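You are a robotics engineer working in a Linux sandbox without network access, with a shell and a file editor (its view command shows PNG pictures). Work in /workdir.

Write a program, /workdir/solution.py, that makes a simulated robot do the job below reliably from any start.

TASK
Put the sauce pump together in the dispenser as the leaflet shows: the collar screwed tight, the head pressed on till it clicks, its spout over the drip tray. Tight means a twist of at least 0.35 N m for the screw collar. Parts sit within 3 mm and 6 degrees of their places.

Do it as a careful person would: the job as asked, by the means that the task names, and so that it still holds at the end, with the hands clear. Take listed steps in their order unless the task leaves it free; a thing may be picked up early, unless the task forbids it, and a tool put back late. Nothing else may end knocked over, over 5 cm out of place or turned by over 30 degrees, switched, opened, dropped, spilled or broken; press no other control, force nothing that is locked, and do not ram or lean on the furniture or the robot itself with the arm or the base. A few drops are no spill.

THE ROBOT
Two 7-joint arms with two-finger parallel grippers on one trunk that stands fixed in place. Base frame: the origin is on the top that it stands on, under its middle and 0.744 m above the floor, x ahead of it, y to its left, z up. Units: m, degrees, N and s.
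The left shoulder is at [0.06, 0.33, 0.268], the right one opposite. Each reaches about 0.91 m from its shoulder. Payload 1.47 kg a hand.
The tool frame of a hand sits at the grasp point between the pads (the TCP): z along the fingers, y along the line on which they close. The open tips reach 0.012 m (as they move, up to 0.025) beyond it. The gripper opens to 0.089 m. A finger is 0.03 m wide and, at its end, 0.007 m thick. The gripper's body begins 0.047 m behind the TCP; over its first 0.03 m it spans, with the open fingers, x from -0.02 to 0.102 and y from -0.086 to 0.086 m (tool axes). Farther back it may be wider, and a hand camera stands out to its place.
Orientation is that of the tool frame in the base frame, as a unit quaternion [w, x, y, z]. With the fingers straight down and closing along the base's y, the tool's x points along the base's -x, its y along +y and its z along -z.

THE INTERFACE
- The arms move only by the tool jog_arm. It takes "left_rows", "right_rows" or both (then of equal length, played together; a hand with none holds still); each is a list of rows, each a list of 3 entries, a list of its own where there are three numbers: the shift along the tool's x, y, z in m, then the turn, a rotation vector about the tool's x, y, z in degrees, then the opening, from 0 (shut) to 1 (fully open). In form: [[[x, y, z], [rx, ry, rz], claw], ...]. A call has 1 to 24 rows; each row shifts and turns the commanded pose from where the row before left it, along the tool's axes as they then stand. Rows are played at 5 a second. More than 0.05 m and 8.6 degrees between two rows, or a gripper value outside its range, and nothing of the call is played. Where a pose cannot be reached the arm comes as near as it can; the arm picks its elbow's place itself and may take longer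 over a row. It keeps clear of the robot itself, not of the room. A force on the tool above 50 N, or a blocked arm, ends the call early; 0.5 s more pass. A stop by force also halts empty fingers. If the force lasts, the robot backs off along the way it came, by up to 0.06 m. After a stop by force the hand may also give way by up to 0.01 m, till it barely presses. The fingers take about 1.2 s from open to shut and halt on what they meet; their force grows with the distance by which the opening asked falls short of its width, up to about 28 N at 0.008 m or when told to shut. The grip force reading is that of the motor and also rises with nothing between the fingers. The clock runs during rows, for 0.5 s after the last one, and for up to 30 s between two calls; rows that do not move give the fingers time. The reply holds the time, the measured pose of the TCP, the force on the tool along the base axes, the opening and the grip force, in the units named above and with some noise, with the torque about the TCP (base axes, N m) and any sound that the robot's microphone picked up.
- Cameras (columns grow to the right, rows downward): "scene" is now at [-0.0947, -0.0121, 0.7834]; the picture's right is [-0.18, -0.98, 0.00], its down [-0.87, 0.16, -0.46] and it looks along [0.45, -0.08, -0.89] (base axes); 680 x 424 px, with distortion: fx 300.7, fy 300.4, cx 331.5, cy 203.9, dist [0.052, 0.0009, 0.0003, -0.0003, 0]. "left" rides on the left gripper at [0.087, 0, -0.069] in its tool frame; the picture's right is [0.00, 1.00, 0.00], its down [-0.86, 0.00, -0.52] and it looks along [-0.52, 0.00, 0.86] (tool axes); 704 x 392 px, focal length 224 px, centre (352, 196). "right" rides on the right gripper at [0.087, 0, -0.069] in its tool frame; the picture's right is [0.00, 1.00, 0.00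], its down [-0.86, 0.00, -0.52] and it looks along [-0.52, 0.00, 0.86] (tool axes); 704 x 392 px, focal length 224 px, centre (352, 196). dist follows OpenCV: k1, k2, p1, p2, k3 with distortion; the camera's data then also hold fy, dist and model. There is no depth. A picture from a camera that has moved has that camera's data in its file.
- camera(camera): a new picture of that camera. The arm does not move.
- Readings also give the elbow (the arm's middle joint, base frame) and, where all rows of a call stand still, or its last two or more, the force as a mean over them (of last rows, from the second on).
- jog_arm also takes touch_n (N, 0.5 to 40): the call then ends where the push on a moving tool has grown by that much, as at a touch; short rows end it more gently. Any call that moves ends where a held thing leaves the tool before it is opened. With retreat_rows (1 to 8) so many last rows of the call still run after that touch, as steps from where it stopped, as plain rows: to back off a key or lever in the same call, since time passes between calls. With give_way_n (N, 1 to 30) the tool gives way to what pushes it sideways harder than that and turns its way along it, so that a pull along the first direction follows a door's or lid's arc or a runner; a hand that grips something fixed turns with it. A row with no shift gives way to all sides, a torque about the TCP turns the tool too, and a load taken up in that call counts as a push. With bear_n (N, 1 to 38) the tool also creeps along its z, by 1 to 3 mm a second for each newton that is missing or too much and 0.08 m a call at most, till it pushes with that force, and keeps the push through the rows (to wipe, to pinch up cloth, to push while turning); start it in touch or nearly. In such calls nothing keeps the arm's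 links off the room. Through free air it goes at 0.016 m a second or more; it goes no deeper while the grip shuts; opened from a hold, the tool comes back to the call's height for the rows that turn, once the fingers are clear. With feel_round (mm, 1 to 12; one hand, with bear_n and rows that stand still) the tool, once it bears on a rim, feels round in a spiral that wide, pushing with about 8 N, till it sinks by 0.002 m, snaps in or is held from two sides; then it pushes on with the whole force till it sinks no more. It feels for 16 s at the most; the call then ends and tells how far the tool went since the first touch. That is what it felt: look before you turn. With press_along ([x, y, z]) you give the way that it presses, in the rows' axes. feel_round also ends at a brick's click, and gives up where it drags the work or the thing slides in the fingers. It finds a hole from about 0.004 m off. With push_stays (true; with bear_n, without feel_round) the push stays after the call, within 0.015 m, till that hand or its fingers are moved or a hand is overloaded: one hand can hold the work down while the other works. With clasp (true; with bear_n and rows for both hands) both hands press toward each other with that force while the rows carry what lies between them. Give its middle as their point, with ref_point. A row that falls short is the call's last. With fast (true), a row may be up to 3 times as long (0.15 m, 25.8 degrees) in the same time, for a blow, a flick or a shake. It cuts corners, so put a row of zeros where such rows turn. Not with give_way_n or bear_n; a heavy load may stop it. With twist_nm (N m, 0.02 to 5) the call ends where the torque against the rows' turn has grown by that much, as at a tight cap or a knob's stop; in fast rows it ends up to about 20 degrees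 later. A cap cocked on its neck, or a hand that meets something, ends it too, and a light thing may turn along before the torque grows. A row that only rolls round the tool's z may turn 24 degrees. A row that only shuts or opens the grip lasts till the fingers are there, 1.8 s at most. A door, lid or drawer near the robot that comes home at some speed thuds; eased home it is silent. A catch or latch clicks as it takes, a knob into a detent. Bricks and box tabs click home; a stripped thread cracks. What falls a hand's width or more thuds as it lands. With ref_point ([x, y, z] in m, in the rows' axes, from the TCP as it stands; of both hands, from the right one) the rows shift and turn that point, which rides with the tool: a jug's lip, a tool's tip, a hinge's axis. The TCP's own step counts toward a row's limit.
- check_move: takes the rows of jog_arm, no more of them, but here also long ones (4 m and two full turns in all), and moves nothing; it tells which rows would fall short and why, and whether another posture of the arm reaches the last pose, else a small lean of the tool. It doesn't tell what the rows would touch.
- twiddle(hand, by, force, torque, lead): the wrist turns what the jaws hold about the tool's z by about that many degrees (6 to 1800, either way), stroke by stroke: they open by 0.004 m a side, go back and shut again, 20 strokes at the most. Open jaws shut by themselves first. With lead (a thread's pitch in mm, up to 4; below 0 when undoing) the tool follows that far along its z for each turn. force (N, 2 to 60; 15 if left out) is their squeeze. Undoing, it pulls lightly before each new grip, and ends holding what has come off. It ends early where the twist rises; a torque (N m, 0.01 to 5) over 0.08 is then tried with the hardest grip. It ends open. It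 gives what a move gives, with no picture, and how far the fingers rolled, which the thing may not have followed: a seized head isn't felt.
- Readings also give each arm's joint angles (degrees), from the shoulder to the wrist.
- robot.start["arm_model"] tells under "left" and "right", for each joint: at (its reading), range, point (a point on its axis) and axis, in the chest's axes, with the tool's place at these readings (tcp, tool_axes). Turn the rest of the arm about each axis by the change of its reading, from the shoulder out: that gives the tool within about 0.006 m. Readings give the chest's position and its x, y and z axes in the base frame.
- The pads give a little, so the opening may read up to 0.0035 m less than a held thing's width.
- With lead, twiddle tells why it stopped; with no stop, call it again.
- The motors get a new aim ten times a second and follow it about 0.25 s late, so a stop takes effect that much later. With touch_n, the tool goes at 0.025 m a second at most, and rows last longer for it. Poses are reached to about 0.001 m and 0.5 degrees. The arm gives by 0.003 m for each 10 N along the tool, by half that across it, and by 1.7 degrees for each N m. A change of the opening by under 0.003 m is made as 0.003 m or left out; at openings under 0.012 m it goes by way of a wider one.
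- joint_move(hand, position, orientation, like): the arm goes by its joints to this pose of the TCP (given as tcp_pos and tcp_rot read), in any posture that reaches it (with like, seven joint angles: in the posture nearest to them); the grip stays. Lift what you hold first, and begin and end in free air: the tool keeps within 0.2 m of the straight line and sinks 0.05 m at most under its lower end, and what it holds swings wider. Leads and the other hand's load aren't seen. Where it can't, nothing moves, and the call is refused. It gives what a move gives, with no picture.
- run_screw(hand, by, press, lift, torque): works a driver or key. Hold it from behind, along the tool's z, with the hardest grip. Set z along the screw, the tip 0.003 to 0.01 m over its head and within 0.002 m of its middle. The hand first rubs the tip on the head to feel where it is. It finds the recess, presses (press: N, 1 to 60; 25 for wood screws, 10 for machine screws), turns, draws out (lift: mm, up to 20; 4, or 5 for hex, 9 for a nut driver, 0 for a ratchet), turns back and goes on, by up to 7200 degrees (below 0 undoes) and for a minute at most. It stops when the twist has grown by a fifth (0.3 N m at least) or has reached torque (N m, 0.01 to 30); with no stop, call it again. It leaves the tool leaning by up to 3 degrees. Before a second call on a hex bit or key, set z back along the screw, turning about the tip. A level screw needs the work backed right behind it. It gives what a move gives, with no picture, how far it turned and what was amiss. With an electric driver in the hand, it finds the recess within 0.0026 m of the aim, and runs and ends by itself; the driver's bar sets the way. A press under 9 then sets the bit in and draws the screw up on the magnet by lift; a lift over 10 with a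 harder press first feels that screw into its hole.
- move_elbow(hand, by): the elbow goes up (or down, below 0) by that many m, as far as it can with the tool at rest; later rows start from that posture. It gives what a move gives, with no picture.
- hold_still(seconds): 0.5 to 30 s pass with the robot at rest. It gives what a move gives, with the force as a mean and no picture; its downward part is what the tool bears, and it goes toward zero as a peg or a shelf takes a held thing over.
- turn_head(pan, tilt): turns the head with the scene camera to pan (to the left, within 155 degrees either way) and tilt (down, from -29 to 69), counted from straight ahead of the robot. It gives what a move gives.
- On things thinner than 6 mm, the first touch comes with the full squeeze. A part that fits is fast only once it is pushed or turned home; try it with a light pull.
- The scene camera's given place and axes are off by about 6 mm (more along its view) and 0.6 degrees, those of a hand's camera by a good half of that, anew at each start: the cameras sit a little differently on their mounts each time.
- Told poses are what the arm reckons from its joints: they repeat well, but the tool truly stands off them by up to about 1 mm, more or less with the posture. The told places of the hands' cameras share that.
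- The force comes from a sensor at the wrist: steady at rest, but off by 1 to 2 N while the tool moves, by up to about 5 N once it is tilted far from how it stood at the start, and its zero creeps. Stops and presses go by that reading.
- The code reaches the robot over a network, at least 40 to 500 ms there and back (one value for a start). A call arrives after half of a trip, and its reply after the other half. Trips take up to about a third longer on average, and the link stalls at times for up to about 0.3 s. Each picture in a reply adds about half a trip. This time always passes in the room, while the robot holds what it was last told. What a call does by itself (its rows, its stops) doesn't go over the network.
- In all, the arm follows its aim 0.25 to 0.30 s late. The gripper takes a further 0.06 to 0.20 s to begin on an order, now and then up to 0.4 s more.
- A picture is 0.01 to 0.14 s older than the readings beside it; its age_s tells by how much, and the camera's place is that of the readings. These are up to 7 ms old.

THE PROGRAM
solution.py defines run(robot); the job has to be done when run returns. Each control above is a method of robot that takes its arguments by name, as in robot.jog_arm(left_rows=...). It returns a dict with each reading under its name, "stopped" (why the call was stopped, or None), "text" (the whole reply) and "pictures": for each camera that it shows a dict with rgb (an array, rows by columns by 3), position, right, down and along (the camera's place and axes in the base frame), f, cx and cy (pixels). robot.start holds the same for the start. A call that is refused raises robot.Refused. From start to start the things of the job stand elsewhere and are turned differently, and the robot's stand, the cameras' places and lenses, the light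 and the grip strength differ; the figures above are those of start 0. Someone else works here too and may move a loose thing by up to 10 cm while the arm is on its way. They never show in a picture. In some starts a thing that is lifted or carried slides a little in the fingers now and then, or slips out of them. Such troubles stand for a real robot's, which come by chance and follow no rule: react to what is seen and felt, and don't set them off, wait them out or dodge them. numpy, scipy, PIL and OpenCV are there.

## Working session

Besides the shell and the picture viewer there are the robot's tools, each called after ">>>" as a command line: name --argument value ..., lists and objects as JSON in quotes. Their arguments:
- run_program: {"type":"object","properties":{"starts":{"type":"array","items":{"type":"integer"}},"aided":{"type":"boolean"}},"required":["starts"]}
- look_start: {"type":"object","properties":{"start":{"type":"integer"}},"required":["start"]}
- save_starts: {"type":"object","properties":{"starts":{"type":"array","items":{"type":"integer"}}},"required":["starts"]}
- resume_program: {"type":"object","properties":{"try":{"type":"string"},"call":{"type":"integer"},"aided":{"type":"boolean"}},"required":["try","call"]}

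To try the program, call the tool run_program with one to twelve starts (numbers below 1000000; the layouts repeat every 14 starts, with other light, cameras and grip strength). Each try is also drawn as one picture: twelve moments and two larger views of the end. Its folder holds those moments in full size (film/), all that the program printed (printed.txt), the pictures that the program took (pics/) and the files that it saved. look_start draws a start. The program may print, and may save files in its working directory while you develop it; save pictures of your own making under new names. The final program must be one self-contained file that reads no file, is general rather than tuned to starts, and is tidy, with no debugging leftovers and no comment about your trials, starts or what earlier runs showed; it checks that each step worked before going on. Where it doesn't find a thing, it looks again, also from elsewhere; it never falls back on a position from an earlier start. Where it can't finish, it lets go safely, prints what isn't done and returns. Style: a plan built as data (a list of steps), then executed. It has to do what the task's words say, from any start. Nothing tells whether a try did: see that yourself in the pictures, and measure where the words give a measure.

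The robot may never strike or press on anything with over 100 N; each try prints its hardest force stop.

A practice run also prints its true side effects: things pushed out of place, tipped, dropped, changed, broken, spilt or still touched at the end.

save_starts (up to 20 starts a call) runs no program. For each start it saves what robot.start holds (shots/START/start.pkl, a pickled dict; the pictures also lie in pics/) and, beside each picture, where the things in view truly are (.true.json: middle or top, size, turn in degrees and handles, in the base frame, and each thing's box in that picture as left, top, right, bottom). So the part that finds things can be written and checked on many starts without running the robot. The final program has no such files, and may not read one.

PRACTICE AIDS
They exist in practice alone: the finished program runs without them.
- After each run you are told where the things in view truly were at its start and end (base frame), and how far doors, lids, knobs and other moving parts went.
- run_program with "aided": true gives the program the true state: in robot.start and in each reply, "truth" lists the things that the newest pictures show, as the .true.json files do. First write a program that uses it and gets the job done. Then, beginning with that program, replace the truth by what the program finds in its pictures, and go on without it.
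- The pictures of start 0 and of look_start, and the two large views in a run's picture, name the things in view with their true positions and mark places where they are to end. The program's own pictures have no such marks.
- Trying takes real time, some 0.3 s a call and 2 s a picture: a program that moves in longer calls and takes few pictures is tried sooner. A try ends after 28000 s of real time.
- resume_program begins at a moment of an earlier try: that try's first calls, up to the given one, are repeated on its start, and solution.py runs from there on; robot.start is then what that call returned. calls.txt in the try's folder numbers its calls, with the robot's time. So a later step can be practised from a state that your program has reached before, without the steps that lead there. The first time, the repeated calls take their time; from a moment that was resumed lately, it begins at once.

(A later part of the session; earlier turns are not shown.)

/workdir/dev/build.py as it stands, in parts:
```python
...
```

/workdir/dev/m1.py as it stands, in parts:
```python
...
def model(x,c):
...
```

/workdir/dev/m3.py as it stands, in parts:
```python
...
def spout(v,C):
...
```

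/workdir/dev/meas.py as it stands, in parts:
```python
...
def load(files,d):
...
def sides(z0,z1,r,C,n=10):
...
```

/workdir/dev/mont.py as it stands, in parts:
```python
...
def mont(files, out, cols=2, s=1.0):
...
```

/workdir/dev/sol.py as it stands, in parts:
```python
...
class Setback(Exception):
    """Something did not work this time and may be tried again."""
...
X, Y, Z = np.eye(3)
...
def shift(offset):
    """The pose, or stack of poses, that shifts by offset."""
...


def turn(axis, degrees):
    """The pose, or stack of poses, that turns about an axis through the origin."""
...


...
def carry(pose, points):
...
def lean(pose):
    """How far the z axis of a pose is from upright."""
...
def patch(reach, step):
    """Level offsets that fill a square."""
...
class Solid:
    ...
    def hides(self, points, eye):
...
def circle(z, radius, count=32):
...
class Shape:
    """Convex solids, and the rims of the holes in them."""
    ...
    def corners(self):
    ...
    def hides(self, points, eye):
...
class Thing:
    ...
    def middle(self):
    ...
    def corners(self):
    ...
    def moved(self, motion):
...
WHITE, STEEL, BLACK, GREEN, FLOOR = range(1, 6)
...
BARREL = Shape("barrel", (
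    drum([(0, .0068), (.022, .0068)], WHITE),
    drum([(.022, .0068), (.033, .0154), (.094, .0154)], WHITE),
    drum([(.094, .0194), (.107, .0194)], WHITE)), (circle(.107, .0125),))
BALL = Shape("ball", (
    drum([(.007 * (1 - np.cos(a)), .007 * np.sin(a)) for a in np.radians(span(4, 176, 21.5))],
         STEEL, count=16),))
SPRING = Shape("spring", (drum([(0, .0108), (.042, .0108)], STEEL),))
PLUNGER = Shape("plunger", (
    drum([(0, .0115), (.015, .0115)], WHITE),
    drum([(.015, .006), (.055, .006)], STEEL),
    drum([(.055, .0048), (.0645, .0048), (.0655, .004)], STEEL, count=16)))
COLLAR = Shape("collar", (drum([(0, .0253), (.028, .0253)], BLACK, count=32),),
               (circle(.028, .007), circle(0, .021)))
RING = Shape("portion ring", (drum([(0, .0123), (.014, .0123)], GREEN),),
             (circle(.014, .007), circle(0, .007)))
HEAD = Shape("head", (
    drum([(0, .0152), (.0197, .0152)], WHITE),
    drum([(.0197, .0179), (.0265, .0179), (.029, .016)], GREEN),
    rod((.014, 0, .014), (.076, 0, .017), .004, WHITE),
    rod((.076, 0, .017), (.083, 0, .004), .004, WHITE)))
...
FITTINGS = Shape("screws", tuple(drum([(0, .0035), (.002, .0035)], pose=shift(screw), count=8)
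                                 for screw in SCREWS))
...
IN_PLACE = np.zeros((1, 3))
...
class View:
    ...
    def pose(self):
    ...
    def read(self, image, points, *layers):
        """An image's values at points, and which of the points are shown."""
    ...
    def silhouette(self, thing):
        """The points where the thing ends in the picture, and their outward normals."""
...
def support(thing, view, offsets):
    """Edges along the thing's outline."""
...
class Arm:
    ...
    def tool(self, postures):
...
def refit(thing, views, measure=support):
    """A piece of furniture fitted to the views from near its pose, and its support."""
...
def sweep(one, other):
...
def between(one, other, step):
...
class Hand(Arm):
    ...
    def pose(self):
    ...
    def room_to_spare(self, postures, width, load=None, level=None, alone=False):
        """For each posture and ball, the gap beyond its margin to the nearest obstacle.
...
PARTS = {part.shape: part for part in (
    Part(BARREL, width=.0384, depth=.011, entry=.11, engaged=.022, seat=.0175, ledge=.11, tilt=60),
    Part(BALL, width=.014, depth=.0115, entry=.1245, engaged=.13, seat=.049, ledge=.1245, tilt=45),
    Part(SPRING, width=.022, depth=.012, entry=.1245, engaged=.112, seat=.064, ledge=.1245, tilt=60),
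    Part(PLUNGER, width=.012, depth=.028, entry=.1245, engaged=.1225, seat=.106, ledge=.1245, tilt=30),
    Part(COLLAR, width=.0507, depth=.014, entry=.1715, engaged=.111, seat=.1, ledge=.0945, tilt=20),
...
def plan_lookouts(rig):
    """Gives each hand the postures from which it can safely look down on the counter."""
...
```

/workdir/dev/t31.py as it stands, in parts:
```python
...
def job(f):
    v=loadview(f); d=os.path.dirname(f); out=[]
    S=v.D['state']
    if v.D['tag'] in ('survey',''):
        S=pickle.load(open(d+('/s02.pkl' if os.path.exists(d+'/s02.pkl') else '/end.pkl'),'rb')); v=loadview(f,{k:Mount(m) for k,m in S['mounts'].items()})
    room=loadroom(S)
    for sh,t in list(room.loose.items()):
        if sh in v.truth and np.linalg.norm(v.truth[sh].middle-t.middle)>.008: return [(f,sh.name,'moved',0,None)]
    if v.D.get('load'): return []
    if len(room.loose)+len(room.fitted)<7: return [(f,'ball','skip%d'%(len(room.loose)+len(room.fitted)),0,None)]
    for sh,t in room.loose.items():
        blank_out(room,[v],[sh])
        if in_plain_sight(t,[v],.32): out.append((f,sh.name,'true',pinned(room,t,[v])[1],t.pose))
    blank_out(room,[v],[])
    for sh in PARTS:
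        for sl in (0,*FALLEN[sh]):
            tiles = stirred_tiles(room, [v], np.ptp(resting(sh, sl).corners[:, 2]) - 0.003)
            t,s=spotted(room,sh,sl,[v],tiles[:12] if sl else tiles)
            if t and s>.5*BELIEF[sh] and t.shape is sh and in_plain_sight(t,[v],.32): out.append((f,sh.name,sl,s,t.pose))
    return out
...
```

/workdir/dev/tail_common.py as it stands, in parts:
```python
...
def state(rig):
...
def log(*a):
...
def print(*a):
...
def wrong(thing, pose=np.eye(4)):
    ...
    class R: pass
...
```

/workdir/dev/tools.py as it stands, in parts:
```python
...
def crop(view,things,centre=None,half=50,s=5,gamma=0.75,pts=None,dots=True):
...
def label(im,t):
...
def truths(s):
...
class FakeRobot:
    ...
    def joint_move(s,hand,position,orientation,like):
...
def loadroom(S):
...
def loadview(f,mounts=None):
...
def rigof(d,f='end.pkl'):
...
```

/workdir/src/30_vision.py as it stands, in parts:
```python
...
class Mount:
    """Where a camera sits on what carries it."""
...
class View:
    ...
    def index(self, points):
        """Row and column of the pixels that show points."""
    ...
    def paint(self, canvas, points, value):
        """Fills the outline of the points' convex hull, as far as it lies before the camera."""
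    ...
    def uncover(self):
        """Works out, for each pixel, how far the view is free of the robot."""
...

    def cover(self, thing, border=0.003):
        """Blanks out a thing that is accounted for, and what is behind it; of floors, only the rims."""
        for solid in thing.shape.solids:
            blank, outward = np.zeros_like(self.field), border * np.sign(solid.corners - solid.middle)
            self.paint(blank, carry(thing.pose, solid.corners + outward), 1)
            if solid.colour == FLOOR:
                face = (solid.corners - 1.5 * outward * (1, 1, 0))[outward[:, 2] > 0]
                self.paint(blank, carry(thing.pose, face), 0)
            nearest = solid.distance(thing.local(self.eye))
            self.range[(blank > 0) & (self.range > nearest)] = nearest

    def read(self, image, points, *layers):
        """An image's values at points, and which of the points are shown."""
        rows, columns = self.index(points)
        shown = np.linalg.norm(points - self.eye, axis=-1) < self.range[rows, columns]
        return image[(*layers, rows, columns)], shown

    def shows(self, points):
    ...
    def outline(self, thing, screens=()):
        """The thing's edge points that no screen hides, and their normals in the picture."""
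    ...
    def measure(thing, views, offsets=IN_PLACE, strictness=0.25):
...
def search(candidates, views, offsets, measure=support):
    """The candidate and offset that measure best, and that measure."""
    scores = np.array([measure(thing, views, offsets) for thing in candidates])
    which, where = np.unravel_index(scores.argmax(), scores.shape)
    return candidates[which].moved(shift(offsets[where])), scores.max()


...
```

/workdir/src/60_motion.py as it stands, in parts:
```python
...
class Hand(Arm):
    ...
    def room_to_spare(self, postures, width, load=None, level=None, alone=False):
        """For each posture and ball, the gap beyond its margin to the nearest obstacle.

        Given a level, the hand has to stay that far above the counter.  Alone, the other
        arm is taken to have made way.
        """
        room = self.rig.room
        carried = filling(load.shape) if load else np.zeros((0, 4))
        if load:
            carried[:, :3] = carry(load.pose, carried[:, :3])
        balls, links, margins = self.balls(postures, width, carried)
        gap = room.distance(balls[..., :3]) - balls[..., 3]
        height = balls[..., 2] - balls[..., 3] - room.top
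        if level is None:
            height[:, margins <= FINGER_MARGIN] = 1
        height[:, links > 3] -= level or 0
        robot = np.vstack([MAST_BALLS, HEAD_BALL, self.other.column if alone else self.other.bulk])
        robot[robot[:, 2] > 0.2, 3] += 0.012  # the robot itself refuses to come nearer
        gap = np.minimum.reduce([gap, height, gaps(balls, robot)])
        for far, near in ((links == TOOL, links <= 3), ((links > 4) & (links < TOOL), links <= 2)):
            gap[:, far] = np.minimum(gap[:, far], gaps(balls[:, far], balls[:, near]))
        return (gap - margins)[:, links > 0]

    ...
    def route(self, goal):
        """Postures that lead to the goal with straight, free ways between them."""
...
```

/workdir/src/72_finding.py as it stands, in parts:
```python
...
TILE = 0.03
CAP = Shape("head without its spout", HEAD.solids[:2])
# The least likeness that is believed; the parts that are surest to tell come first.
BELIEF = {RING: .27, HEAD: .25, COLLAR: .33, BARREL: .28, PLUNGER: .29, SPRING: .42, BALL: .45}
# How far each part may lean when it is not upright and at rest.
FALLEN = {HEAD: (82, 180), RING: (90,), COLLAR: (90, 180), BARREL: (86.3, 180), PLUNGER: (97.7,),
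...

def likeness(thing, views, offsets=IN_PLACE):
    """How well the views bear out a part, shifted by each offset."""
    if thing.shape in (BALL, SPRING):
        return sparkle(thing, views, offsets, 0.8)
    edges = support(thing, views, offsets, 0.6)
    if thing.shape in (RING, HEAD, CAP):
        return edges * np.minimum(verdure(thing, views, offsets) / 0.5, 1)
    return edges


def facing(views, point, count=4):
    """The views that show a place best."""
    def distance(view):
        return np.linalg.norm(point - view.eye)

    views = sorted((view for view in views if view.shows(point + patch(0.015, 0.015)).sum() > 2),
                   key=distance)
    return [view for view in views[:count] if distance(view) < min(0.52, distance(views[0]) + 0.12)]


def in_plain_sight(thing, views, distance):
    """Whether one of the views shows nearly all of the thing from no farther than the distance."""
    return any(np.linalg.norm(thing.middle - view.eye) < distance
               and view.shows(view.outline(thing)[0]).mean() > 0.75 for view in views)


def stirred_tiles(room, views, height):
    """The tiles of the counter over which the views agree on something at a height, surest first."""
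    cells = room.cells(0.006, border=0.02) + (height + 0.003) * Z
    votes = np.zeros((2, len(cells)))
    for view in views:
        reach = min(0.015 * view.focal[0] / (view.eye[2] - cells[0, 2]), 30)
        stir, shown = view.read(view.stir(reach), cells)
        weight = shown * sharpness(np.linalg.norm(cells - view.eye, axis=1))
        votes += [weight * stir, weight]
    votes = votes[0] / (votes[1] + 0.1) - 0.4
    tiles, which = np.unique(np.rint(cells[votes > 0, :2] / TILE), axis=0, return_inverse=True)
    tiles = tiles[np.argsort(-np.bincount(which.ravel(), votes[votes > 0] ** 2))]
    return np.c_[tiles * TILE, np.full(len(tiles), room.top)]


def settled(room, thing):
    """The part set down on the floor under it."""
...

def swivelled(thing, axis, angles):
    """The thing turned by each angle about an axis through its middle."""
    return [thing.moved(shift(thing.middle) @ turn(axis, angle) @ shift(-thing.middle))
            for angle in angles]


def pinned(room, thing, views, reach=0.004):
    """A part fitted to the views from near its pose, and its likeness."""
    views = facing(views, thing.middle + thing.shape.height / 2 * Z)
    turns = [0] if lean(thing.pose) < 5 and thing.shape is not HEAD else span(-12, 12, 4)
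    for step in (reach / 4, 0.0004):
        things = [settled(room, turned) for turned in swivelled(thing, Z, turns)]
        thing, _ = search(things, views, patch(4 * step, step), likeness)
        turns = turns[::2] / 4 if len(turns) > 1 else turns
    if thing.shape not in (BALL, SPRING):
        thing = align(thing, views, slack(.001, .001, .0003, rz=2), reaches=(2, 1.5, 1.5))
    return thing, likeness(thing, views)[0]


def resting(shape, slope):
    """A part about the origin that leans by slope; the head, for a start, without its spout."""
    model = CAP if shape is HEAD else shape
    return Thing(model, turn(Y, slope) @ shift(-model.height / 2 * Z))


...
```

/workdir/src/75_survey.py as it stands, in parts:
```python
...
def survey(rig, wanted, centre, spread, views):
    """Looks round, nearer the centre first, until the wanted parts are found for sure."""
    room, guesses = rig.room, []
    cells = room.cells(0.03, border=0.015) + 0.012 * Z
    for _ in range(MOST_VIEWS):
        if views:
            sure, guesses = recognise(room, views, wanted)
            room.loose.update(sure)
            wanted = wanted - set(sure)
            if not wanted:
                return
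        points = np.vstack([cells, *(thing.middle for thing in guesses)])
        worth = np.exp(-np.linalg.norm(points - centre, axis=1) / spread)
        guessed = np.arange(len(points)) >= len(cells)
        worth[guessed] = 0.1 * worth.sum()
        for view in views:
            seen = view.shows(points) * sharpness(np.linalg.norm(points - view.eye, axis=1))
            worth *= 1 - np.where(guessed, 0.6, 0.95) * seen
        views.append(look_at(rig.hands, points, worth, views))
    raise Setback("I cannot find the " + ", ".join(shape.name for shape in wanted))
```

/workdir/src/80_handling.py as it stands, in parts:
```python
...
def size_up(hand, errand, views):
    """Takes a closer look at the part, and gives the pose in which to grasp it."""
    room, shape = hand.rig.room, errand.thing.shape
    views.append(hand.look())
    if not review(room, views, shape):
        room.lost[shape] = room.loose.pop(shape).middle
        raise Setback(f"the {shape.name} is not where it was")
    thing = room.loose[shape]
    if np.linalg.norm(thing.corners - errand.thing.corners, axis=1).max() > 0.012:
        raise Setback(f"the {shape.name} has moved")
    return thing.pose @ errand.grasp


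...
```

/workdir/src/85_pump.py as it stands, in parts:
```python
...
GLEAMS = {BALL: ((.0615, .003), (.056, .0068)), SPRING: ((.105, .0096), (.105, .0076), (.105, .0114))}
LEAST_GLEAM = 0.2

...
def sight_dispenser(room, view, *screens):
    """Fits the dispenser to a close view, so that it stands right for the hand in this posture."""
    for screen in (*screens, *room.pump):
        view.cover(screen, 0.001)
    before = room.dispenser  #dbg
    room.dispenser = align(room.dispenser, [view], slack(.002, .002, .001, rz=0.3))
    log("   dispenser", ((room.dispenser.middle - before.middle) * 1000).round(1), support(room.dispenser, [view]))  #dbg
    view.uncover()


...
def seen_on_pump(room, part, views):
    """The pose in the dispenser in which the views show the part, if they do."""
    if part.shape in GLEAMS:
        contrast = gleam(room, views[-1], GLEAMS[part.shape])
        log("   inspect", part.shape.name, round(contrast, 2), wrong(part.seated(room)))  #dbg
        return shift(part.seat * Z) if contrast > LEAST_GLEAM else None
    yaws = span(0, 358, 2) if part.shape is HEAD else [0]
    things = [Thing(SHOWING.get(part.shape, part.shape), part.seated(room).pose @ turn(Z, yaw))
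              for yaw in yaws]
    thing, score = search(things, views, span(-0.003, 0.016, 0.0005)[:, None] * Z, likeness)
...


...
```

View /workdir/v/a.png

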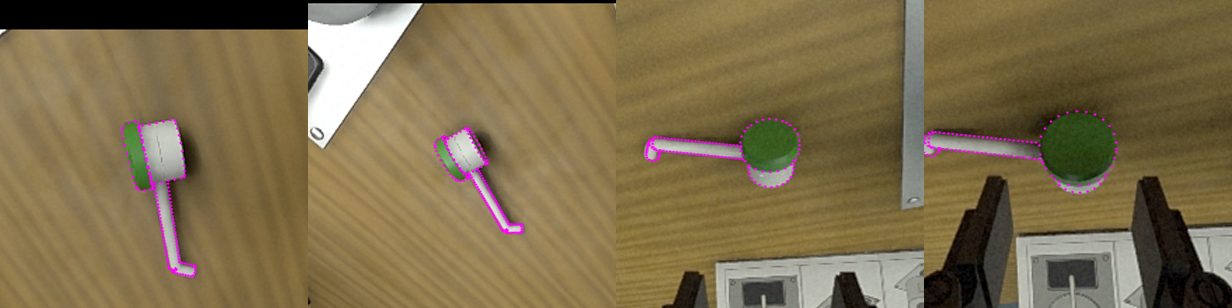

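```bash
cd /workdir && for s in 133 135 136 137 138 139; do echo -n "$s: "; grep "in hand" runs/023_start$s/log.txt | sed -e "s/   in hand ('err', //; s/'lean //; s/', ''//; s/) 0.*//" | tr '\n' ' '; echo; done; tail -22 runs/023_start138/log.txt | cut -c1-150 | head -14
cat > dev/t34.py <<'EOF'
from tools import *
def setp(rig,h,q,w=.06):
    H=[x for x in rig.hands if x.name==h][0]; P=H.tool(np.array(q,float))
    rig.robot.state[h+'_gripper_width']=w
    rig.reply=rig.robot.joint_move(h,P[:3,3],np.roll(Rotation.from_matrix(P[:3,:3]).as_quat(),1),q); H.perch=P[:3,3]; return H
def lastq(d,h,upto=None):
    import re
    q=None
    for l in open(d+'/log.txt'):
        if upto and upto in l: break
        m=re.match(r'   travel %s \[(.*?)\] \[(.*?)\]'%h,l)
        if m: q=np.array(m.group(1).split(),float)+np.array(m.group(2).split(),float)
    return q
if __name__=='__main__':
    d='runs/023_start138'; rig=rigof(d); L=setp(rig,'left',lastq(d,'left')); R=setp(rig,'right',lastq(d,'right')); plan_lookouts(rig)
    print(L.posture,R.posture,L.pose[:3,3],R.pose[:3,3])
    top = carry(rig.room.dispenser.pose, 0.19 * Z[None]); hand=R
    away = hand.lookouts[np.linalg.norm(hand.tool(hand.lookouts)[:, :3, 3] - top, axis=1) > 0.2]; g=away[np.argmin(sweep(away, hand.posture))]
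    print(g,(hand.room_to_spare(between(hand.posture,g,4),.06,None,rig.room.clutter).min(1)*1000).round())
    d='runs/023_start139'; D=pickle.load(open(d+'/v057.pkl','rb')); rig=rigof(d,'v057.pkl'); L=setp(rig,'left',[96,42,-32,82,-1,62,-86],.0345); R=setp(rig,'right',lastq(d,'right','no free way'))
    L.load=Thing(HEAD,D['load'][1]); g=np.array([65,66,67,88,-9,98,-119.])
    print(R.posture,(L.room_to_spare(between(L.posture,g,4),.0345,L.load,.07).min(1)*1000).round())
EOF
python dev/t34.py
```

```text
133: [1.2, 0.1, 0.9], 0.2/0 [-0.5, 0.0, 0.7], 0.3/0 [0.2, -0.4, 0.9], 0.3/179 [0.3, -0.1, 1.7], 0.4/0 [-0.3, 0.8, 0.9], 0.4/0 [0.9, 0.1, 2.6], 0.3/0 [0.8, -0.6, 0.2], 0.2/0', 'yaw -2' 
135: [-0.4, 0.3, 1.9], 0.4/0 [0.8, 0.0, -0.1], 0.2/1 [0.8, -0.0, 0.7], 0.1/0 [-1.5, -0.3, 1.1], 0.4/0 [0.8, 0.1, 0.9], 0.3/0 [0.1, 0.1, 0.4], 0.7/0 [-0.5, -0.6, -0.2], 0.4/1', 'yaw 0' 
136: [0.2, -0.1, 0.2], 0.4/0 [-1.6, 0.1, 1.4], 0.4/6 [-1.7, 0.4, 2.3], 0.4/1 [-0.2, 0.0, 0.7], 0.3/0 [-0.0, 0.4, 1.7], 0.3/0 [-0.4, -0.4, 1.0], 0.3/0 [0.3, 1.1, 0.8], 0.3/0', 'yaw -1' 
137: [-0.6, -0.2, 0.8], 0.1/0 [-1.6, -0.1, 1.3], 0.1/170 [0.7, 0.2, 2.0], 0.1/0 [0.6, 0.3, 1.5], 0.6/1 [-0.4, -0.1, 1.8], 0.5/0 [-0.2, 0.4, 0.7], 0.6/0 [-0.6, 0.3, 1.4], 0.1/0', 'yaw 1' 
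138: [1.0, -0.4, -1.1], 0.5/1 [-0.8, 1.0, 1.0], 0.1/5 [1.5, 0.8, 0.6], 0.5/0 [1.2, -0.2, 0.6], 0.4/1 [0.0, -0.2, 0.1], 0.5/0 [1.0, 0.1, 0.8], 0.2/0 [-0.4, 0.4, 1.0], 0.6/1', 'yaw 0' 
139: [0.1, -0.5, 0.7], 0.3/0 [-0.6, 0.4, 1.4], 0.6/2 [1.6, 0.0, 1.3], 0.2/0 [-0.1, 0.2, -0.4], 0.2/0 [0.4, -0.2, 1.5], 0.3/0 [0.9, -0.1, 0.9], 0.2/0 
   push 0.012 0.0046 of 0.0084 [-1.6 -1.  15.8] None None
   push 0.014 0.0052 of 0.0084 [-2.8 -1.1 18.5] None None
   HEARD snap
   push 0.016 0.009 of 0.0084 [-1.1 -1.2 13.1] snap None
   glide [  7.    0.2 -40.3] off [-0.9  0.1 -0.2] [0. 0. 0.] F [-0.6  0.1 -0.3] q [  14.  -65.    0.  159.    7.   94. -143.]  
   travel left [ 60.  10.   0.  70.   0. 100.  59.] [-2.2  0.3  2.4 -0.4 -0.3  0.2  0.2] None
   travel left [77. 28. -0. 75.  0. 77. 74.] [-19.5 -17.4   2.4  -5.5  -0.3  23.  -14.9] refused: it found no way there; nothing moved
>> Trying to press the head on till it clicks: the left arm was stopped on its way: refused: it found no way there; nothing moved.
   travel right [  26.  -73.    0.  159.   -0.   93. -136.] [ 2.4  0.1 -1.2 -0.  -1.3 -0.1  1.8] None
   picture 62 right check head t=789 cpu=161
   dispenser [ 0.4 -0.5  0.3] [0.3385]
   inspect head 0.47 ([-0.0, -0.0, 0.5], [-0.0, -0.0, 0.0]) ('err', [0.3, 0.3, 0.1], 'lean 0.0/1', 'yaw 0')
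DONE press the head on till it clicks t=789
DONE point the spout over the drip tray t=789
[ 54.9 -10.1   3.3  50.3   1.1 139.9  58.9] [  28.4  -72.9   -1.2  159.    -1.3   92.9 -134.2] [0.1788 0.1237 0.6302] [ 0.1968 -0.2635  0.2593]Traceback (most recent call last):
  File "/workdir/dev/t34.py", line 18, in <module>
    away = hand.lookouts[np.linalg.norm(hand.tool(hand.lookouts)[:, :3, 3] - top, axis=1) > 0.2]; g=away[np.argmin(sweep(away, hand.posture))]
                                                                                                         ~~~~~~~~~^^^^^^^^^^^^^^^^^^^^^^^^^^^
    return _wrapfunc(a, 'argmin', axis=axis, out=out, **kwds)
    return bound(*args, **kwds)
ValueError: attempt to get argmin of an empty sequence
```

```bash
cd /workdir && python - <<'EOF'
p='src/60_motion.py'; s=open(p).read()
s=s.replace("return (gap - margins)[:, links > 0]","return (gap - margins)[:, links > 1]")
open(p,'w').write(s)
EOF
cat >> dev/t34.py <<'EOF'
    print(L.tool(L.posture)[:3,3],L.tool(g)[:3,3],rig.room.dispenser.middle)
    print(L.route(g))
EOF
python dev/t34.py 2>&1 | tail -12
```

```text
[ 54.9 -10.1   3.3  50.3   1.1 139.9  58.9] [  28.4  -72.9   -1.2  159.    -1.3   92.9 -134.2] [0.1788 0.1237 0.6302] [ 0.1968 -0.2635  0.2593]
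[  36.3379  -17.5623    0.0001  138.9455    0.0021   58.6216 -143.6688] [36. 48. 56. 57. 57. 57. 60. 60. 60. 60. 60. 60. 59. 47. 35. 21.]
[ 98.9 -50.1   0.   89.9   0.2 139.9 -83. ] [  30.   -8.  -43.  -75. -103. -127. -146. -162. -173. -180. -182. -180. -174. -163. -149. -131. -110.  -86.  -60.  -31.    0.   29.]
[ 0.3153 -0.2445  0.1308] [-0.2075 -0.0219  0.1305] [ 0.2657 -0.0898  0.0466]
Traceback (most recent call last):
  File "/workdir/dev/t34.py", line 24, in <module>
    print(L.route(g))
          ~~~~~~~^^^
  File "/workdir/dev/sol.py", line 1020, in route
    raise Setback(f"there is no free way for the {self.name} arm")
sol.Setback: there is no free way for the left arm
```

```bash
cd /workdir && python - <<'EOF'
p='src/30_vision.py'; s=open(p).read()
old=s[s.index("    def cover(self"):s.index("    def read(self")]
new='''    def blot(self, thing, border):
        """The pixels that a thing and a border round it take up; of its floors, only the rims."""
        blot = np.zeros(self.field.shape, bool)
        for solid in thing.shape.solids:
            layer, outward = np.zeros_like(self.field), border * np.sign(solid.corners - solid.middle)
            self.paint(layer, carry(thing.pose, solid.corners + outward), 1)
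            if solid.colour == FLOOR:
                face = (solid.corners - 1.5 * outward * (1, 1, 0))[outward[:, 2] > 0]
                self.paint(layer, carry(thing.pose, face), 0)
            blot |= layer > 0
        return blot

    def cover(self, things, border=0.003, sparing=None):
        """Blanks out things that are accounted for, but not where a spared one stands before them."""
        self.uncover()
        spared = sparing and self.blot(sparing, 0.0015)
        for thing in things:
            blank = self.blot(thing, border)
            if sparing and not thing.hides(sparing.middle[None], self.eye)[0]:
                blank &= ~spared
            self.range[blank] = 0

'''
s=s.replace(old,new); open(p,'w').write(s)

p='src/72_finding.py'; s=open(p).read()
old=s[s.index("# How far each part may lean"):s.index("def likeness")]
new='''UPRIGHT = (0, 0)
# How else each part may come to rest: how far it then leans, and toward which of its sides.
FALLEN = {HEAD: ((82, 82), (82, -82), (180, 0)), RING: ((90, 0),), COLLAR: ((90, 0), (180, 0)),
          BARREL: ((86.3, 0),), PLUNGER: ((97.7, 0),), SPRING: ((90, 0),), BALL: ()}


'''
s=s.replace(old,new)
old=s[s.index("def resting("):]
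new='''def resting(shape, rest):
    """A part about the origin in a way of resting; the head, for a start, without its spout."""
    model, (slope, side) = CAP if shape is HEAD else shape, rest
    return Thing(model, turn(Y, slope) @ turn(Z, -side) @ shift(-model.height / 2 * Z))


def spotted(room, shape, rest, views, tiles):
    """The best pose on the tiles for a part in a way of resting, and its likeness."""
    headings = range(0, 180 if shape in (RING, SPRING) else 360, 15) if rest[0] % 180 else [0]
    found = [(None, 0)]
    for tile in tiles:
        thing = settled(room, resting(shape, rest).moved(shift(tile)))
        near = facing(views, thing.middle + np.ptp(thing.corners[:, 2]) / 2 * Z, 3)
        found.append(search(swivelled(thing, headings), near, patch(TILE / 2, 0.003), likeness))
    found.sort(key=lambda entry: -entry[1])
    for k, (thing, score) in enumerate(found[:3]):
        if score > 0.5 * BELIEF[shape]:
            if shape is HEAD:
                spouts = swivelled(Thing(HEAD, thing.pose), range(0, 360, 5))
                thing, _ = search(spouts, facing(views, thing.middle), patch(0.002, 0.002))
            found[k] = pinned(room, thing, views)
    return max(found[:3], key=lambda entry: entry[1])


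def sought(room, shape, rests, views):
    """The best pose anywhere in the views for a part in one of the ways of resting, and its likeness."""
    found = [(None, 0)]
    for rest in rests:
        tiles = stirred_tiles(room, views, np.ptp(resting(shape, rest).corners[:, 2]) - 0.003)
        found.append(spotted(room, shape, rest, views, tiles if rest == UPRIGHT else tiles[:12]))
    thing, score = max(found, key=lambda entry: entry[1])
    if score > BELIEF[shape] and UPRIGHT in rests:
        for rest in FALLEN[shape]:
            other, rival = spotted(room, shape, rest, views, [thing.middle])
            if rival > 1.1 * score:
                thing, score = other, rival
    return thing, score


def blank_out(room, views, sparing=None):
    """Blanks out in the views all that is known, but for the part that is spared."""
    things = [*room.things, Thing(FITTINGS, room.dispenser.pose)]
    for view in views:
        view.cover([thing for thing in things if not sparing or thing.shape is not sparing.shape],
                   sparing=sparing)


def recognise(room, views, shapes):
    """Searches the views for those parts: notes the ones that are sure, and guesses at the rest."""
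    guesses = {}
    for fallen, shape in itertools.product((False, True), BELIEF):
        if shape in shapes and shape not in room.loose:
            blank_out(room, views)
            thing, score = sought(room, shape, FALLEN[shape] if fallen else [UPRIGHT], views)
            log("   sought", shape.name, thing and int(lean(thing.pose)), round(score, 2), thing and thing.middle)  #dbg
            if score > 0.75 * BELIEF[shape]:
                guesses.setdefault(shape, thing)
            if score > BELIEF[shape]:
                blank_out(room, views, thing)
                if in_plain_sight(thing, views, 0.32 * (score / BELIEF[shape]) ** 0.5):
                    room.loose[shape] = thing
    return [thing for shape, thing in guesses.items() if shape not in room.loose]


def review(room, views, target):
    """Fits the target part to new views, and seeks it and its neighbours where the last view lacks them."""
    for shape, thing in list(room.loose.items()):
        blank_out(room, views, thing)
        if shape is target or in_plain_sight(thing, views[-1:], 0.25):
            fitted, _ = pinned(room, thing, views)
            score = likeness(fitted, views[-1:])[0]
            log("   review", shape.name, round(score, 2), ((fitted.middle - thing.middle) * 1000).round(1), wrong(fitted))  #dbg
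            if score < (0.75 if shape is target else 0.5) * BELIEF[shape]:
                room.lost[shape] = room.loose.pop(shape).middle
                recognise(room, views[-1:], {shape})
            elif shape is target:
                room.loose[shape] = fitted
'''
s=s.replace(old,new)
s=s.replace('''def swivelled(thing, axis, angles):
    """The thing turned by each angle about an axis through its middle."""
    return [thing.moved(shift(thing.middle) @ turn(axis, angle) @ shift(-thing.middle))
            for angle in angles]''','''def swivelled(thing, angles):
    """The thing turned by each angle about the upright through its middle."""
    return [thing.moved(shift(thing.middle) @ turn(Z, angle) @ shift(-thing.middle)) for angle in angles]''')
s=s.replace("swivelled(thing, Z, turns)","swivelled(thing, turns)")
open(p,'w').write(s)

p='src/75_survey.py'; s=open(p).read()
s=s.replace('''            sure, guesses = recognise(room, views, wanted)
            room.loose.update(sure)
            wanted = wanted - set(sure)
''','''            guesses = recognise(room, views, wanted)
            wanted = wanted - set(room.loose)
''')
open(p,'w').write(s)

p='src/80_handling.py'; s=open(p).read()
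s=s.replace('''    if not review(room, views, shape):
        room.lost[shape] = room.loose.pop(shape).middle
''','''    review(room, views, shape)
    if shape not in room.loose:
''')
open(p,'w').write(s)

p='src/85_pump.py'; s=open(p).read()
s=s.replace('''    for screen in (*screens, *room.pump):
        view.cover(screen, 0.001)
''','''    view.cover([*screens, *room.pump], 0.001)
''')
s=s.replace("LEAST_GLEAM = 0.2","LEAST_GLEAM = {BALL: 0.18, SPRING: 0.05}").replace("contrast > LEAST_GLEAM else","contrast > LEAST_GLEAM[part.shape] else")
open(p,'w').write(s)

p='src/60_motion.py'; s=open(p).read()
s=s.replace('''        raise Setback(f"there is no free way for''','''        self.shunned.append(goal)
        raise Setback(f"there is no free way for''')
open(p,'w').write(s)

p='dev/t31.py'; s=open(p).read()
s=s.replace("blank_out(room,[v],[sh])","blank_out(room,[v],t)").replace("blank_out(room,[v],[])","blank_out(room,[v])").replace("for sl in (0,*FALLEN[sh])","for sl in (UPRIGHT,*FALLEN[sh])").replace("tiles[:12] if sl else","tiles[:12] if sl[0] else").replace("(f,sh.name,sl,s,t.pose)","(f,sh.name,sl[0],s,t.pose)")
s=s.replace("    for sh,t in list(room.loose.items()):","    if not room.loose and not room.fitted:\n        room.loose={t.shape:settled(room,t) for t in truths(int(d.split('start')[1])%14).values() if t.shape in PARTS}\n        for sh,t in room.loose.items():\n            if sh in v.truth: room.loose[sh]=settled(room,v.truth[sh])\n    for sh,t in list(room.loose.items()):")
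s=s.replace("    if len(room.loose)+len(room.fitted)<7:","    for sh in v.truth:\n        if sh in PARTS and sh not in room.loose and sh not in room.fitted: room.loose[sh]=v.truth[sh]\n    if 0:")
open(p,'w').write(s)
EOF
export OMP_NUM_THREADS=1 OPENBLAS_NUM_THREADS=1; time python dev/t31.py 8; python dev/t32.py 4
```

```text
('ball', '0') 0.45 6 [0.32 0.39 0.45 0.56 0.58 0.65] 0.505
('ball', 'true') 0.45 23 [0.38 0.43 0.46 0.47 0.49 0.49] 0.53
('barrel', '0') 0.28 22 [0.17 0.17 0.17 0.17 0.17 0.18] 0.16
('barrel', '86.3') 0.28 16 [0.21 0.21 0.23 0.24 0.24 0.27] 0.2
('barrel', 'moved') 0.28 8 [0 0 0 0 0 0] 0.0
('barrel', 'true') 0.28 24 [0.35 0.41 0.43 0.45 0.45 0.47] 0.51
('collar', '0') 0.33 6 [0.17 0.17 0.19 0.21 0.22 0.24] 0.2
('collar', '180') 0.33 4 [0.17 0.2  0.2  0.2 ] 0.2
('collar', '90') 0.33 55 [0.45 0.45 0.45 0.48 0.49 0.49] 0.32
('collar', 'moved') 0.33 1 [0] 0.0
('collar', 'true') 0.33 28 [0.44 0.47 0.49 0.49 0.49 0.5 ] 0.55
('head', 'true') 0.25 18 [0.34 0.47 0.47 0.49 0.49 0.49] 0.515
('plunger', '0') 0.29 43 [0.24 0.24 0.24 0.25 0.26 0.27] 0.19
('plunger', '97.7') 0.29 21 [0.25 0.25 0.25 0.26 0.28 0.28] 0.22
('plunger', 'true') 0.29 31 [0.   0.   0.35 0.35 0.37 0.37] 0.44
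('portion ring', '90') 0.27 2 [0.21 0.23] 0.22
('portion ring', 'true') 0.27 23 [0.46 0.51 0.51 0.54 0.55 0.55] 0.58
('spring', '0') 0.42 1 [0.21] 0.21
('spring', 'true') 0.42 31 [0.33 0.49 0.49 0.5  0.51 0.54] 0.57
{('ball', 0): 4, ('ball', 'true'): 6, ('barrel', 86.3): 1, ('collar', 90): 32, ('plunger', 0): 1, ('plunger', 97.7): 2, ('plunger', 'true'): 2, ('spring', 'true'): 1}
real	8m38.526s
user	16m17.615s
sys	0m2.907s
```

```bash
cd /workdir && python dev/t32.py 8
```

```text
{('ball', 0): 4, ('ball', 'true'): 6, ('barrel', 86.3): 1, ('collar', 90): 32, ('plunger', 0): 1, ('plunger', 97.7): 2, ('plunger', 'true'): 2, ('spring', 'true'): 1}
```

View /workdir/v/a.png

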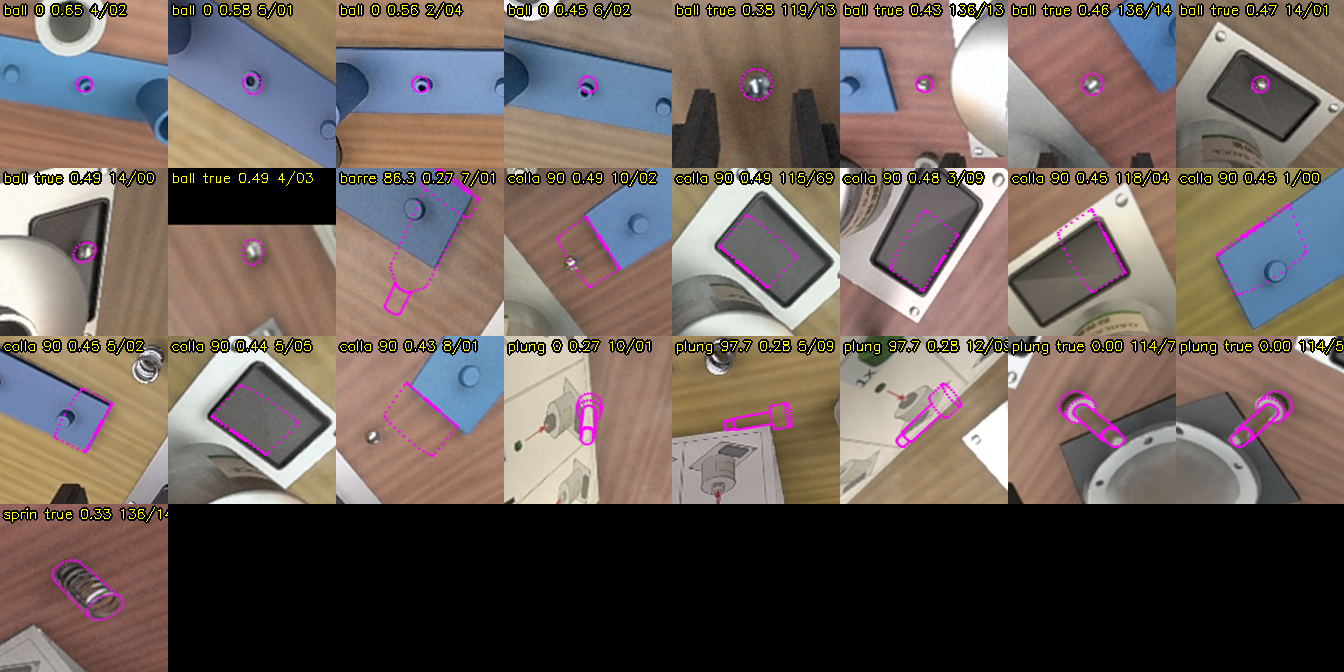

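```bash
cd /workdir && python - <<'EOF'
p='src/72_finding.py'; s=open(p).read()
s=s.replace('''    views = sorted((view for view in views if view.shows(point + patch(0.015, 0.015)).sum() > 2),
                   key=distance)
''','''    around = point + patch(0.015, 0.005)
    views = sorted((view for view in views if view.shows(around).sum() > 4), key=distance)
''')
old=s[s.index("def in_plain_sight"):s.index("def stirred_tiles")]
new='''def in_plain_sight(thing, view, distance):
    """Whether the view shows nearly all of the thing from no farther than the distance."""
    return (np.linalg.norm(thing.middle - view.eye) < distance
            and view.shows(view.outline(thing)[0]).mean() > 0.75)


'''
s=s.replace(old,new)
s=s.replace('''                if in_plain_sight(thing, views, 0.32 * (score / BELIEF[shape]) ** 0.5):
''','''                reach = 0.32 * (score / BELIEF[shape]) ** 0.5
                witnesses = sum(in_plain_sight(thing, view, reach) for view in facing(views, thing.middle))
                if witnesses >= (1 if lean(thing.pose) < 45 else 2):
''')
s=s.replace("in_plain_sight(thing, views[-1:], 0.25)","in_plain_sight(thing, views[-1], 0.25)")
s=s.replace("SPRING: .42, BALL: .45","SPRING: .37, BALL: .4")
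open(p,'w').write(s)
p='src/30_vision.py'; s=open(p).read()
s=s.replace('''    which, where = np.unravel_index(scores.argmax(), scores.shape)
''','''    scores -= 0.001 * np.linalg.norm(offsets, axis=1)
    which, where = np.unravel_index(scores.argmax(), scores.shape)
''').replace('"""The candidate and offset that measure best, and that measure."""','"""The candidate and offset that measure best, of equals the least moved, and that measure."""')
open(p,'w').write(s)
p='dev/t31.py'; s=open(p).read()
s=s.replace("in_plain_sight(t,[v],","in_plain_sight(t,v,"); open(p,'w').write(s)
EOF
cat > dev/t35.py <<'EOF'
from tools import *
from multiprocessing import Pool
cv2.setNumThreads(1)
def job(d):
    S=pickle.load(open(d+('/s02.pkl' if os.path.exists(d+'/s02.pkl') else '/end.pkl'),'rb')); M={k:Mount(m) for k,m in S['mounts'].items()}
    V=[loadview(f,M) for f in sorted(glob.glob(d+'/v???.pkl'))[:24]]; V=[v for v in V if v.D['tag'] in ('survey','')]; T={}
    for v in V: T={**v.truth,**T}
    room=loadroom(S); room.loose={}; t0=time.time()
    room.leaflet,_=refit(room.leaflet,V[:6],pallor); room.stand,_=refit(room.stand,V[:6])
    out='%4s %2dv st%.1f lf%.1f'%(d.split('start')[1],len(V),*[1000*np.linalg.norm((x.middle-T[x.shape].middle)[:2]) if x.shape in T else -1 for x in (room.stand,room.leaflet)])
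    recognise(room,V,set(PARTS)); out+=' %2.0fs'%(time.time()-t0)
    for sh in PARTS:
        if sh in room.loose:
            t=room.loose.pop(sh); blank_out(room,V); s=pinned(room,t,V)[1]; room.loose[sh]=t; e=np.linalg.norm(t.middle-T[sh].middle)*1000
        else: s=e=-1
        blank_out(room,V); f=sought(room,sh,[UPRIGHT],V)[1]
        out+=' | %s %.0f %2.0f/%2.0f'%(sh.name[:3],e,100*s,100*f)
    return out
if __name__=='__main__':
    for o in Pool(2).map(job,sys.argv[1:],1): print(o)
EOF
export OMP_NUM_THREADS=1 OPENBLAS_NUM_THREADS=1; time python dev/t35.py runs/01[456]* runs/02[23]*
```

```text
   1 10v st0.8 lf0.5 17s | bar 1 50/17 | bal -1 -100/34 | spr 1 49/15 | plu 2 45/22 | col 1 64/19 | por 1 51/ 4 | hea 3 50/ 5
  14 10v st0.9 lf1.1 17s | bar 1 48/17 | bal 2 53/34 | spr 2 42/11 | plu 1 36/19 | col 2 51/18 | por 1 57/ 1 | hea 1 49/ 1
   2 10v st1.3 lf2.1 21s | bar 1 36/20 | bal 1 65/36 | spr 1 58/19 | plu -1 -100/34 | col 1 52/21 | por 1 55/ 1 | hea 3 43/ 3
   3 10v st2.1 lf1.9 18s | bar 1 52/18 | bal -1 -100/37 | spr 2 66/15 | plu 1 47/24 | col 1 62/18 | por 1 64/ 6 | hea 1 44/ 5
   4 10v st1.4 lf1.6 16s | bar 1 48/18 | bal 2 57/45 | spr 1 40/11 | plu 1 49/17 | col 1 61/19 | por 1 50/ 2 | hea 3 48/ 2
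   5 10v st1.5 lf0.7 15s | bar 2 44/19 | bal 3 43/35 | spr 1 55/12 | plu 0 47/23 | col 2 56/21 | por 1 62/ 0 | hea 1 51/ 1
   6 10v st1.1 lf1.7 29s | bar 1 48/20 | bal 4 42/37 | spr -1 -100/23 | plu 1 42/24 | col -1 -100/53 | por 2 59/18 | hea -1 -100/46
   7 10v st0.3 lf2.1 16s | bar 2 50/21 | bal 1 43/35 | spr 0 52/14 | plu 0 44/19 | col 1 48/20 | por 0 55/ 0 | hea 1 52/ 1
  10 10v st1.2 lf2.1 17s | bar 2 47/17 | bal 1 54/37 | spr 2 50/22 | plu 2 36/22 | col 2 48/18 | por 1 54/ 4 | hea 2 49/ 4
  11 10v st1.0 lf1.2 17s | bar 2 46/18 | bal 3 57/33 | spr 2 59/14 | plu 1 45/19 | col 2 57/19 | por 2 60/ 1 | hea 2 51/ 1
  12 10v st1.3 lf0.5 16s | bar 1 47/17 | bal 0 61/43 | spr -1 -100/40 | plu 1 40/23 | col 1 58/20 | por 1 60/ 1 | hea 0 51/ 1
  13 10v st2.0 lf1.0 19s | bar 1 45/19 | bal -1 -100/41 | spr -1 -100/28 | plu 2 40/22 | col 2 66/21 | por 2 60/ 4 | hea 3 52/ 2
   8 10v st0.2 lf0.6 15s | bar 1 31/17 | bal 1 54/38 | spr 1 55/19 | plu 1 46/17 | col 1 63/18 | por 1 61/ 1 | hea 2 44/ 1
   9 10v st1.9 lf2.6 20s | bar 3 47/18 | bal 2 49/30 | spr 2 43/16 | plu -1 -100/38 | col 1 62/19 | por 1 56/ 2 | hea 1 58/ 0
 112  8v st0.9 lf1.3 13s | bar 2 46/19 | bal 1 58/25 | spr 1 54/17 | plu 2 42/23 | col 1 60/19 | por 1 59/ 0 | hea 1 52/ 0
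 113  9v st0.5 lf0.9 15s | bar 1 49/18 | bal 1 48/28 | spr 2 42/10 | plu 0 49/21 | col 1 58/19 | por 1 60/ 0 | hea 1 57/ 0
 114  8v st1.0 lf2.4 15s | bar 2 48/18 | bal 1 73/32 | spr 1 47/15 | plu 1 41/21 | col 2 50/20 | por 1 66/ 0 | hea 2 50/ 0
 115  9v st0.8 lf2.0 16s | bar 2 52/20 | bal -1 -100/41 | spr 2 60/20 | plu 2 52/24 | col 2 64/20 | por 2 60/ 2 | hea 2 53/ 1
 117  6v st0.7 lf1.1 10s | bar 3 44/19 | bal -1 -100/47 | spr 2 49/13 | plu 1 43/21 | col 2 65/20 | por 2 67/ 0 | hea 1 51/ 0
 118  8v st0.5 lf1.5 15s | bar 2 58/18 | bal 2 45/28 | spr -1 -100/21 | plu 1 44/21 | col 1 55/22 | por 1 57/ 3 | hea 1 54/ 4
 119  7v st1.4 lf2.7 13s | bar 2 46/17 | bal -1 -100/40 | spr 3 51/21 | plu 1 42/23 | col 1 60/21 | por 1 56/ 0 | hea 3 52/ 0
 132  7v st1.2 lf1.0 15s | bar 0 46/18 | bal -1 -100/40 | spr 1 51/17 | plu 1 42/22 | col 2 58/21 | por 1 54/ 1 | hea 1 52/ 1
 133  7v st1.0 lf1.8 12s | bar 2 55/18 | bal 1 49/42 | spr 1 53/19 | plu 1 40/18 | col 1 59/22 | por 1 62/ 0 | hea 2 44/ 2
 134 10v st0.1 lf1.4 17s | bar 2 37/17 | bal 2 46/24 | spr 1 43/24 | plu 3 40/20 | col 2 55/18 | por 2 48/ 9 | hea 3 39/ 8
 135  7v st0.3 lf2.6 14s | bar 2 49/17 | bal 1 44/18 | spr 0 50/14 | plu 0 41/20 | col 1 60/22 | por 0 53/ 1 | hea 1 58/ 1
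 136  9v st0.3 lf0.4 15s | bar 1 36/17 | bal 2 47/27 | spr 1 54/18 | plu 1 48/19 | col 1 58/21 | por 1 59/ 1 | hea 1 52/ 0
 137  7v st0.5 lf1.2 12s | bar 1 55/17 | bal 2 53/30 | spr 2 55/16 | plu 1 43/21 | col 2 58/21 | por 2 52/ 2 | hea 1 52/ 2
 138 21v st1.0 lf1.4 29s | bar 1 47/15 | bal 2 58/29 | spr -1 -100/43 | plu 1 42/21 | col 2 56/20 | por 0 55/ 2 | hea 2 48/ 2
 139 19v st1.3 lf0.4 26s | bar 1 51/16 | bal 1 62/27 | spr 1 40/10 | plu 1 39/21 | col 0 66/20 | por 1 63/ 5 | hea 1 53/ 6
real	6m56.234s
user	13m23.837s
sys	0m1.406s
```

```bash
cd /workdir && cat > dev/t36.py <<'EOF'
from tools import *
from multiprocessing import Pool
cv2.setNumThreads(1)
def mk(rad):
    @evidence
    def g(thing, view, offsets):
        scale = view.focal[0] / np.linalg.norm(thing.middle - view.eye)
        glitter = view.glitter(2 * int(np.clip(0.002 * scale, 1, 4)) + 1)
        points, outward = view.silhouette(thing)
        return view.read(glitter, points + rad*outward @ view.pose[:3, :2].T + offsets)
    return g
def job(d):
    S=pickle.load(open(d+('/s02.pkl' if os.path.exists(d+'/s02.pkl') else '/end.pkl'),'rb')); M={k:Mount(m) for k,m in S['mounts'].items()}
    V=[loadview(f,M) for f in sorted(glob.glob(d+'/v???.pkl'))[:24]]; V=[v for v in V if v.D['tag'] in ('survey','')]; T={}
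    for v in V: T={**v.truth,**T}
    room=loadroom(S); room.leaflet,_=refit(room.leaflet,V[:6],pallor); room.stand,_=refit(room.stand,V[:6])
    room.loose={k:settled(room,t) for k,t in T.items() if k in PARTS and k is not BALL}; out=[]
    for k in range(3):
        blank_out(room,V); t,s=sought(room,BALL,[UPRIGHT],V)
        if not t: break
        W=facing(V,t.middle); true=np.linalg.norm(t.middle-T[BALL].middle)<.008
        feats=[s,support(t,W,IN_PLACE,.6)[0],len(W),np.linalg.norm(W[0].eye-t.middle),np.mean([v.shows(v.outline(t)[0]).mean() for v in W]),np.mean([v.shows(t.middle+circle(0,.012)).mean() for v in W])]
        im=np.vstack([crop(v,[t],half=16,s=2.5,dots=False) for v in (W*2)[:2]])
        out.append((d,true,feats,im)); room.loose[Shape('x',BALL.solids)]=t
    return out
if __name__=='__main__':
    R=sum(Pool(2).map(job,sys.argv[1:],1),[]); pickle.dump(R,open('v/t36.pkl','wb'))
    T=sorted([r for r in R if r[1]],key=lambda r:r[2][0])[:14]; F=sorted([r for r in R if not r[1]],key=lambda r:-r[2][0])[:14]
    for r in T[:10]+F[:10]: print(r[0][14:],r[1],np.round(r[2],2))
    mont([label(r[3],'%.2f'%r[2][0]) for r in T+F],'v/a.png',14)
EOF
export OMP_NUM_THREADS=1 OPENBLAS_NUM_THREADS=1; time python dev/t36.py runs/01[456]* runs/02[23]*
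```

```text
multiprocessing.pool.RemoteTraceback: 
"""
Traceback (most recent call last):
  File "/workdir/dev/t36.py", line 22, in job
    feats=[s,support(t,W,IN_PLACE,.6)[0],len(W),np.linalg.norm(W[0].eye-t.middle),np.mean([v.shows(v.outline(t)[0]).mean() for v in W]),np.mean([v.shows(t.middle+circle(0,.012)).mean() for v in W])]
                                                               ~^^^
IndexError: list index out of range
"""

The above exception was the direct cause of the following exception:

Traceback (most recent call last):
  File "/workdir/dev/t36.py", line 27, in <module>
    R=sum(Pool(2).map(job,sys.argv[1:],1),[]); pickle.dump(R,open('v/t36.pkl','wb'))
          ~~~~~~~~~~~^^^^^^^^^^^^^^^^^^^^
IndexError: list index out of range

real	0m57.763s
user	1m45.155s
sys	0m1.305s
```

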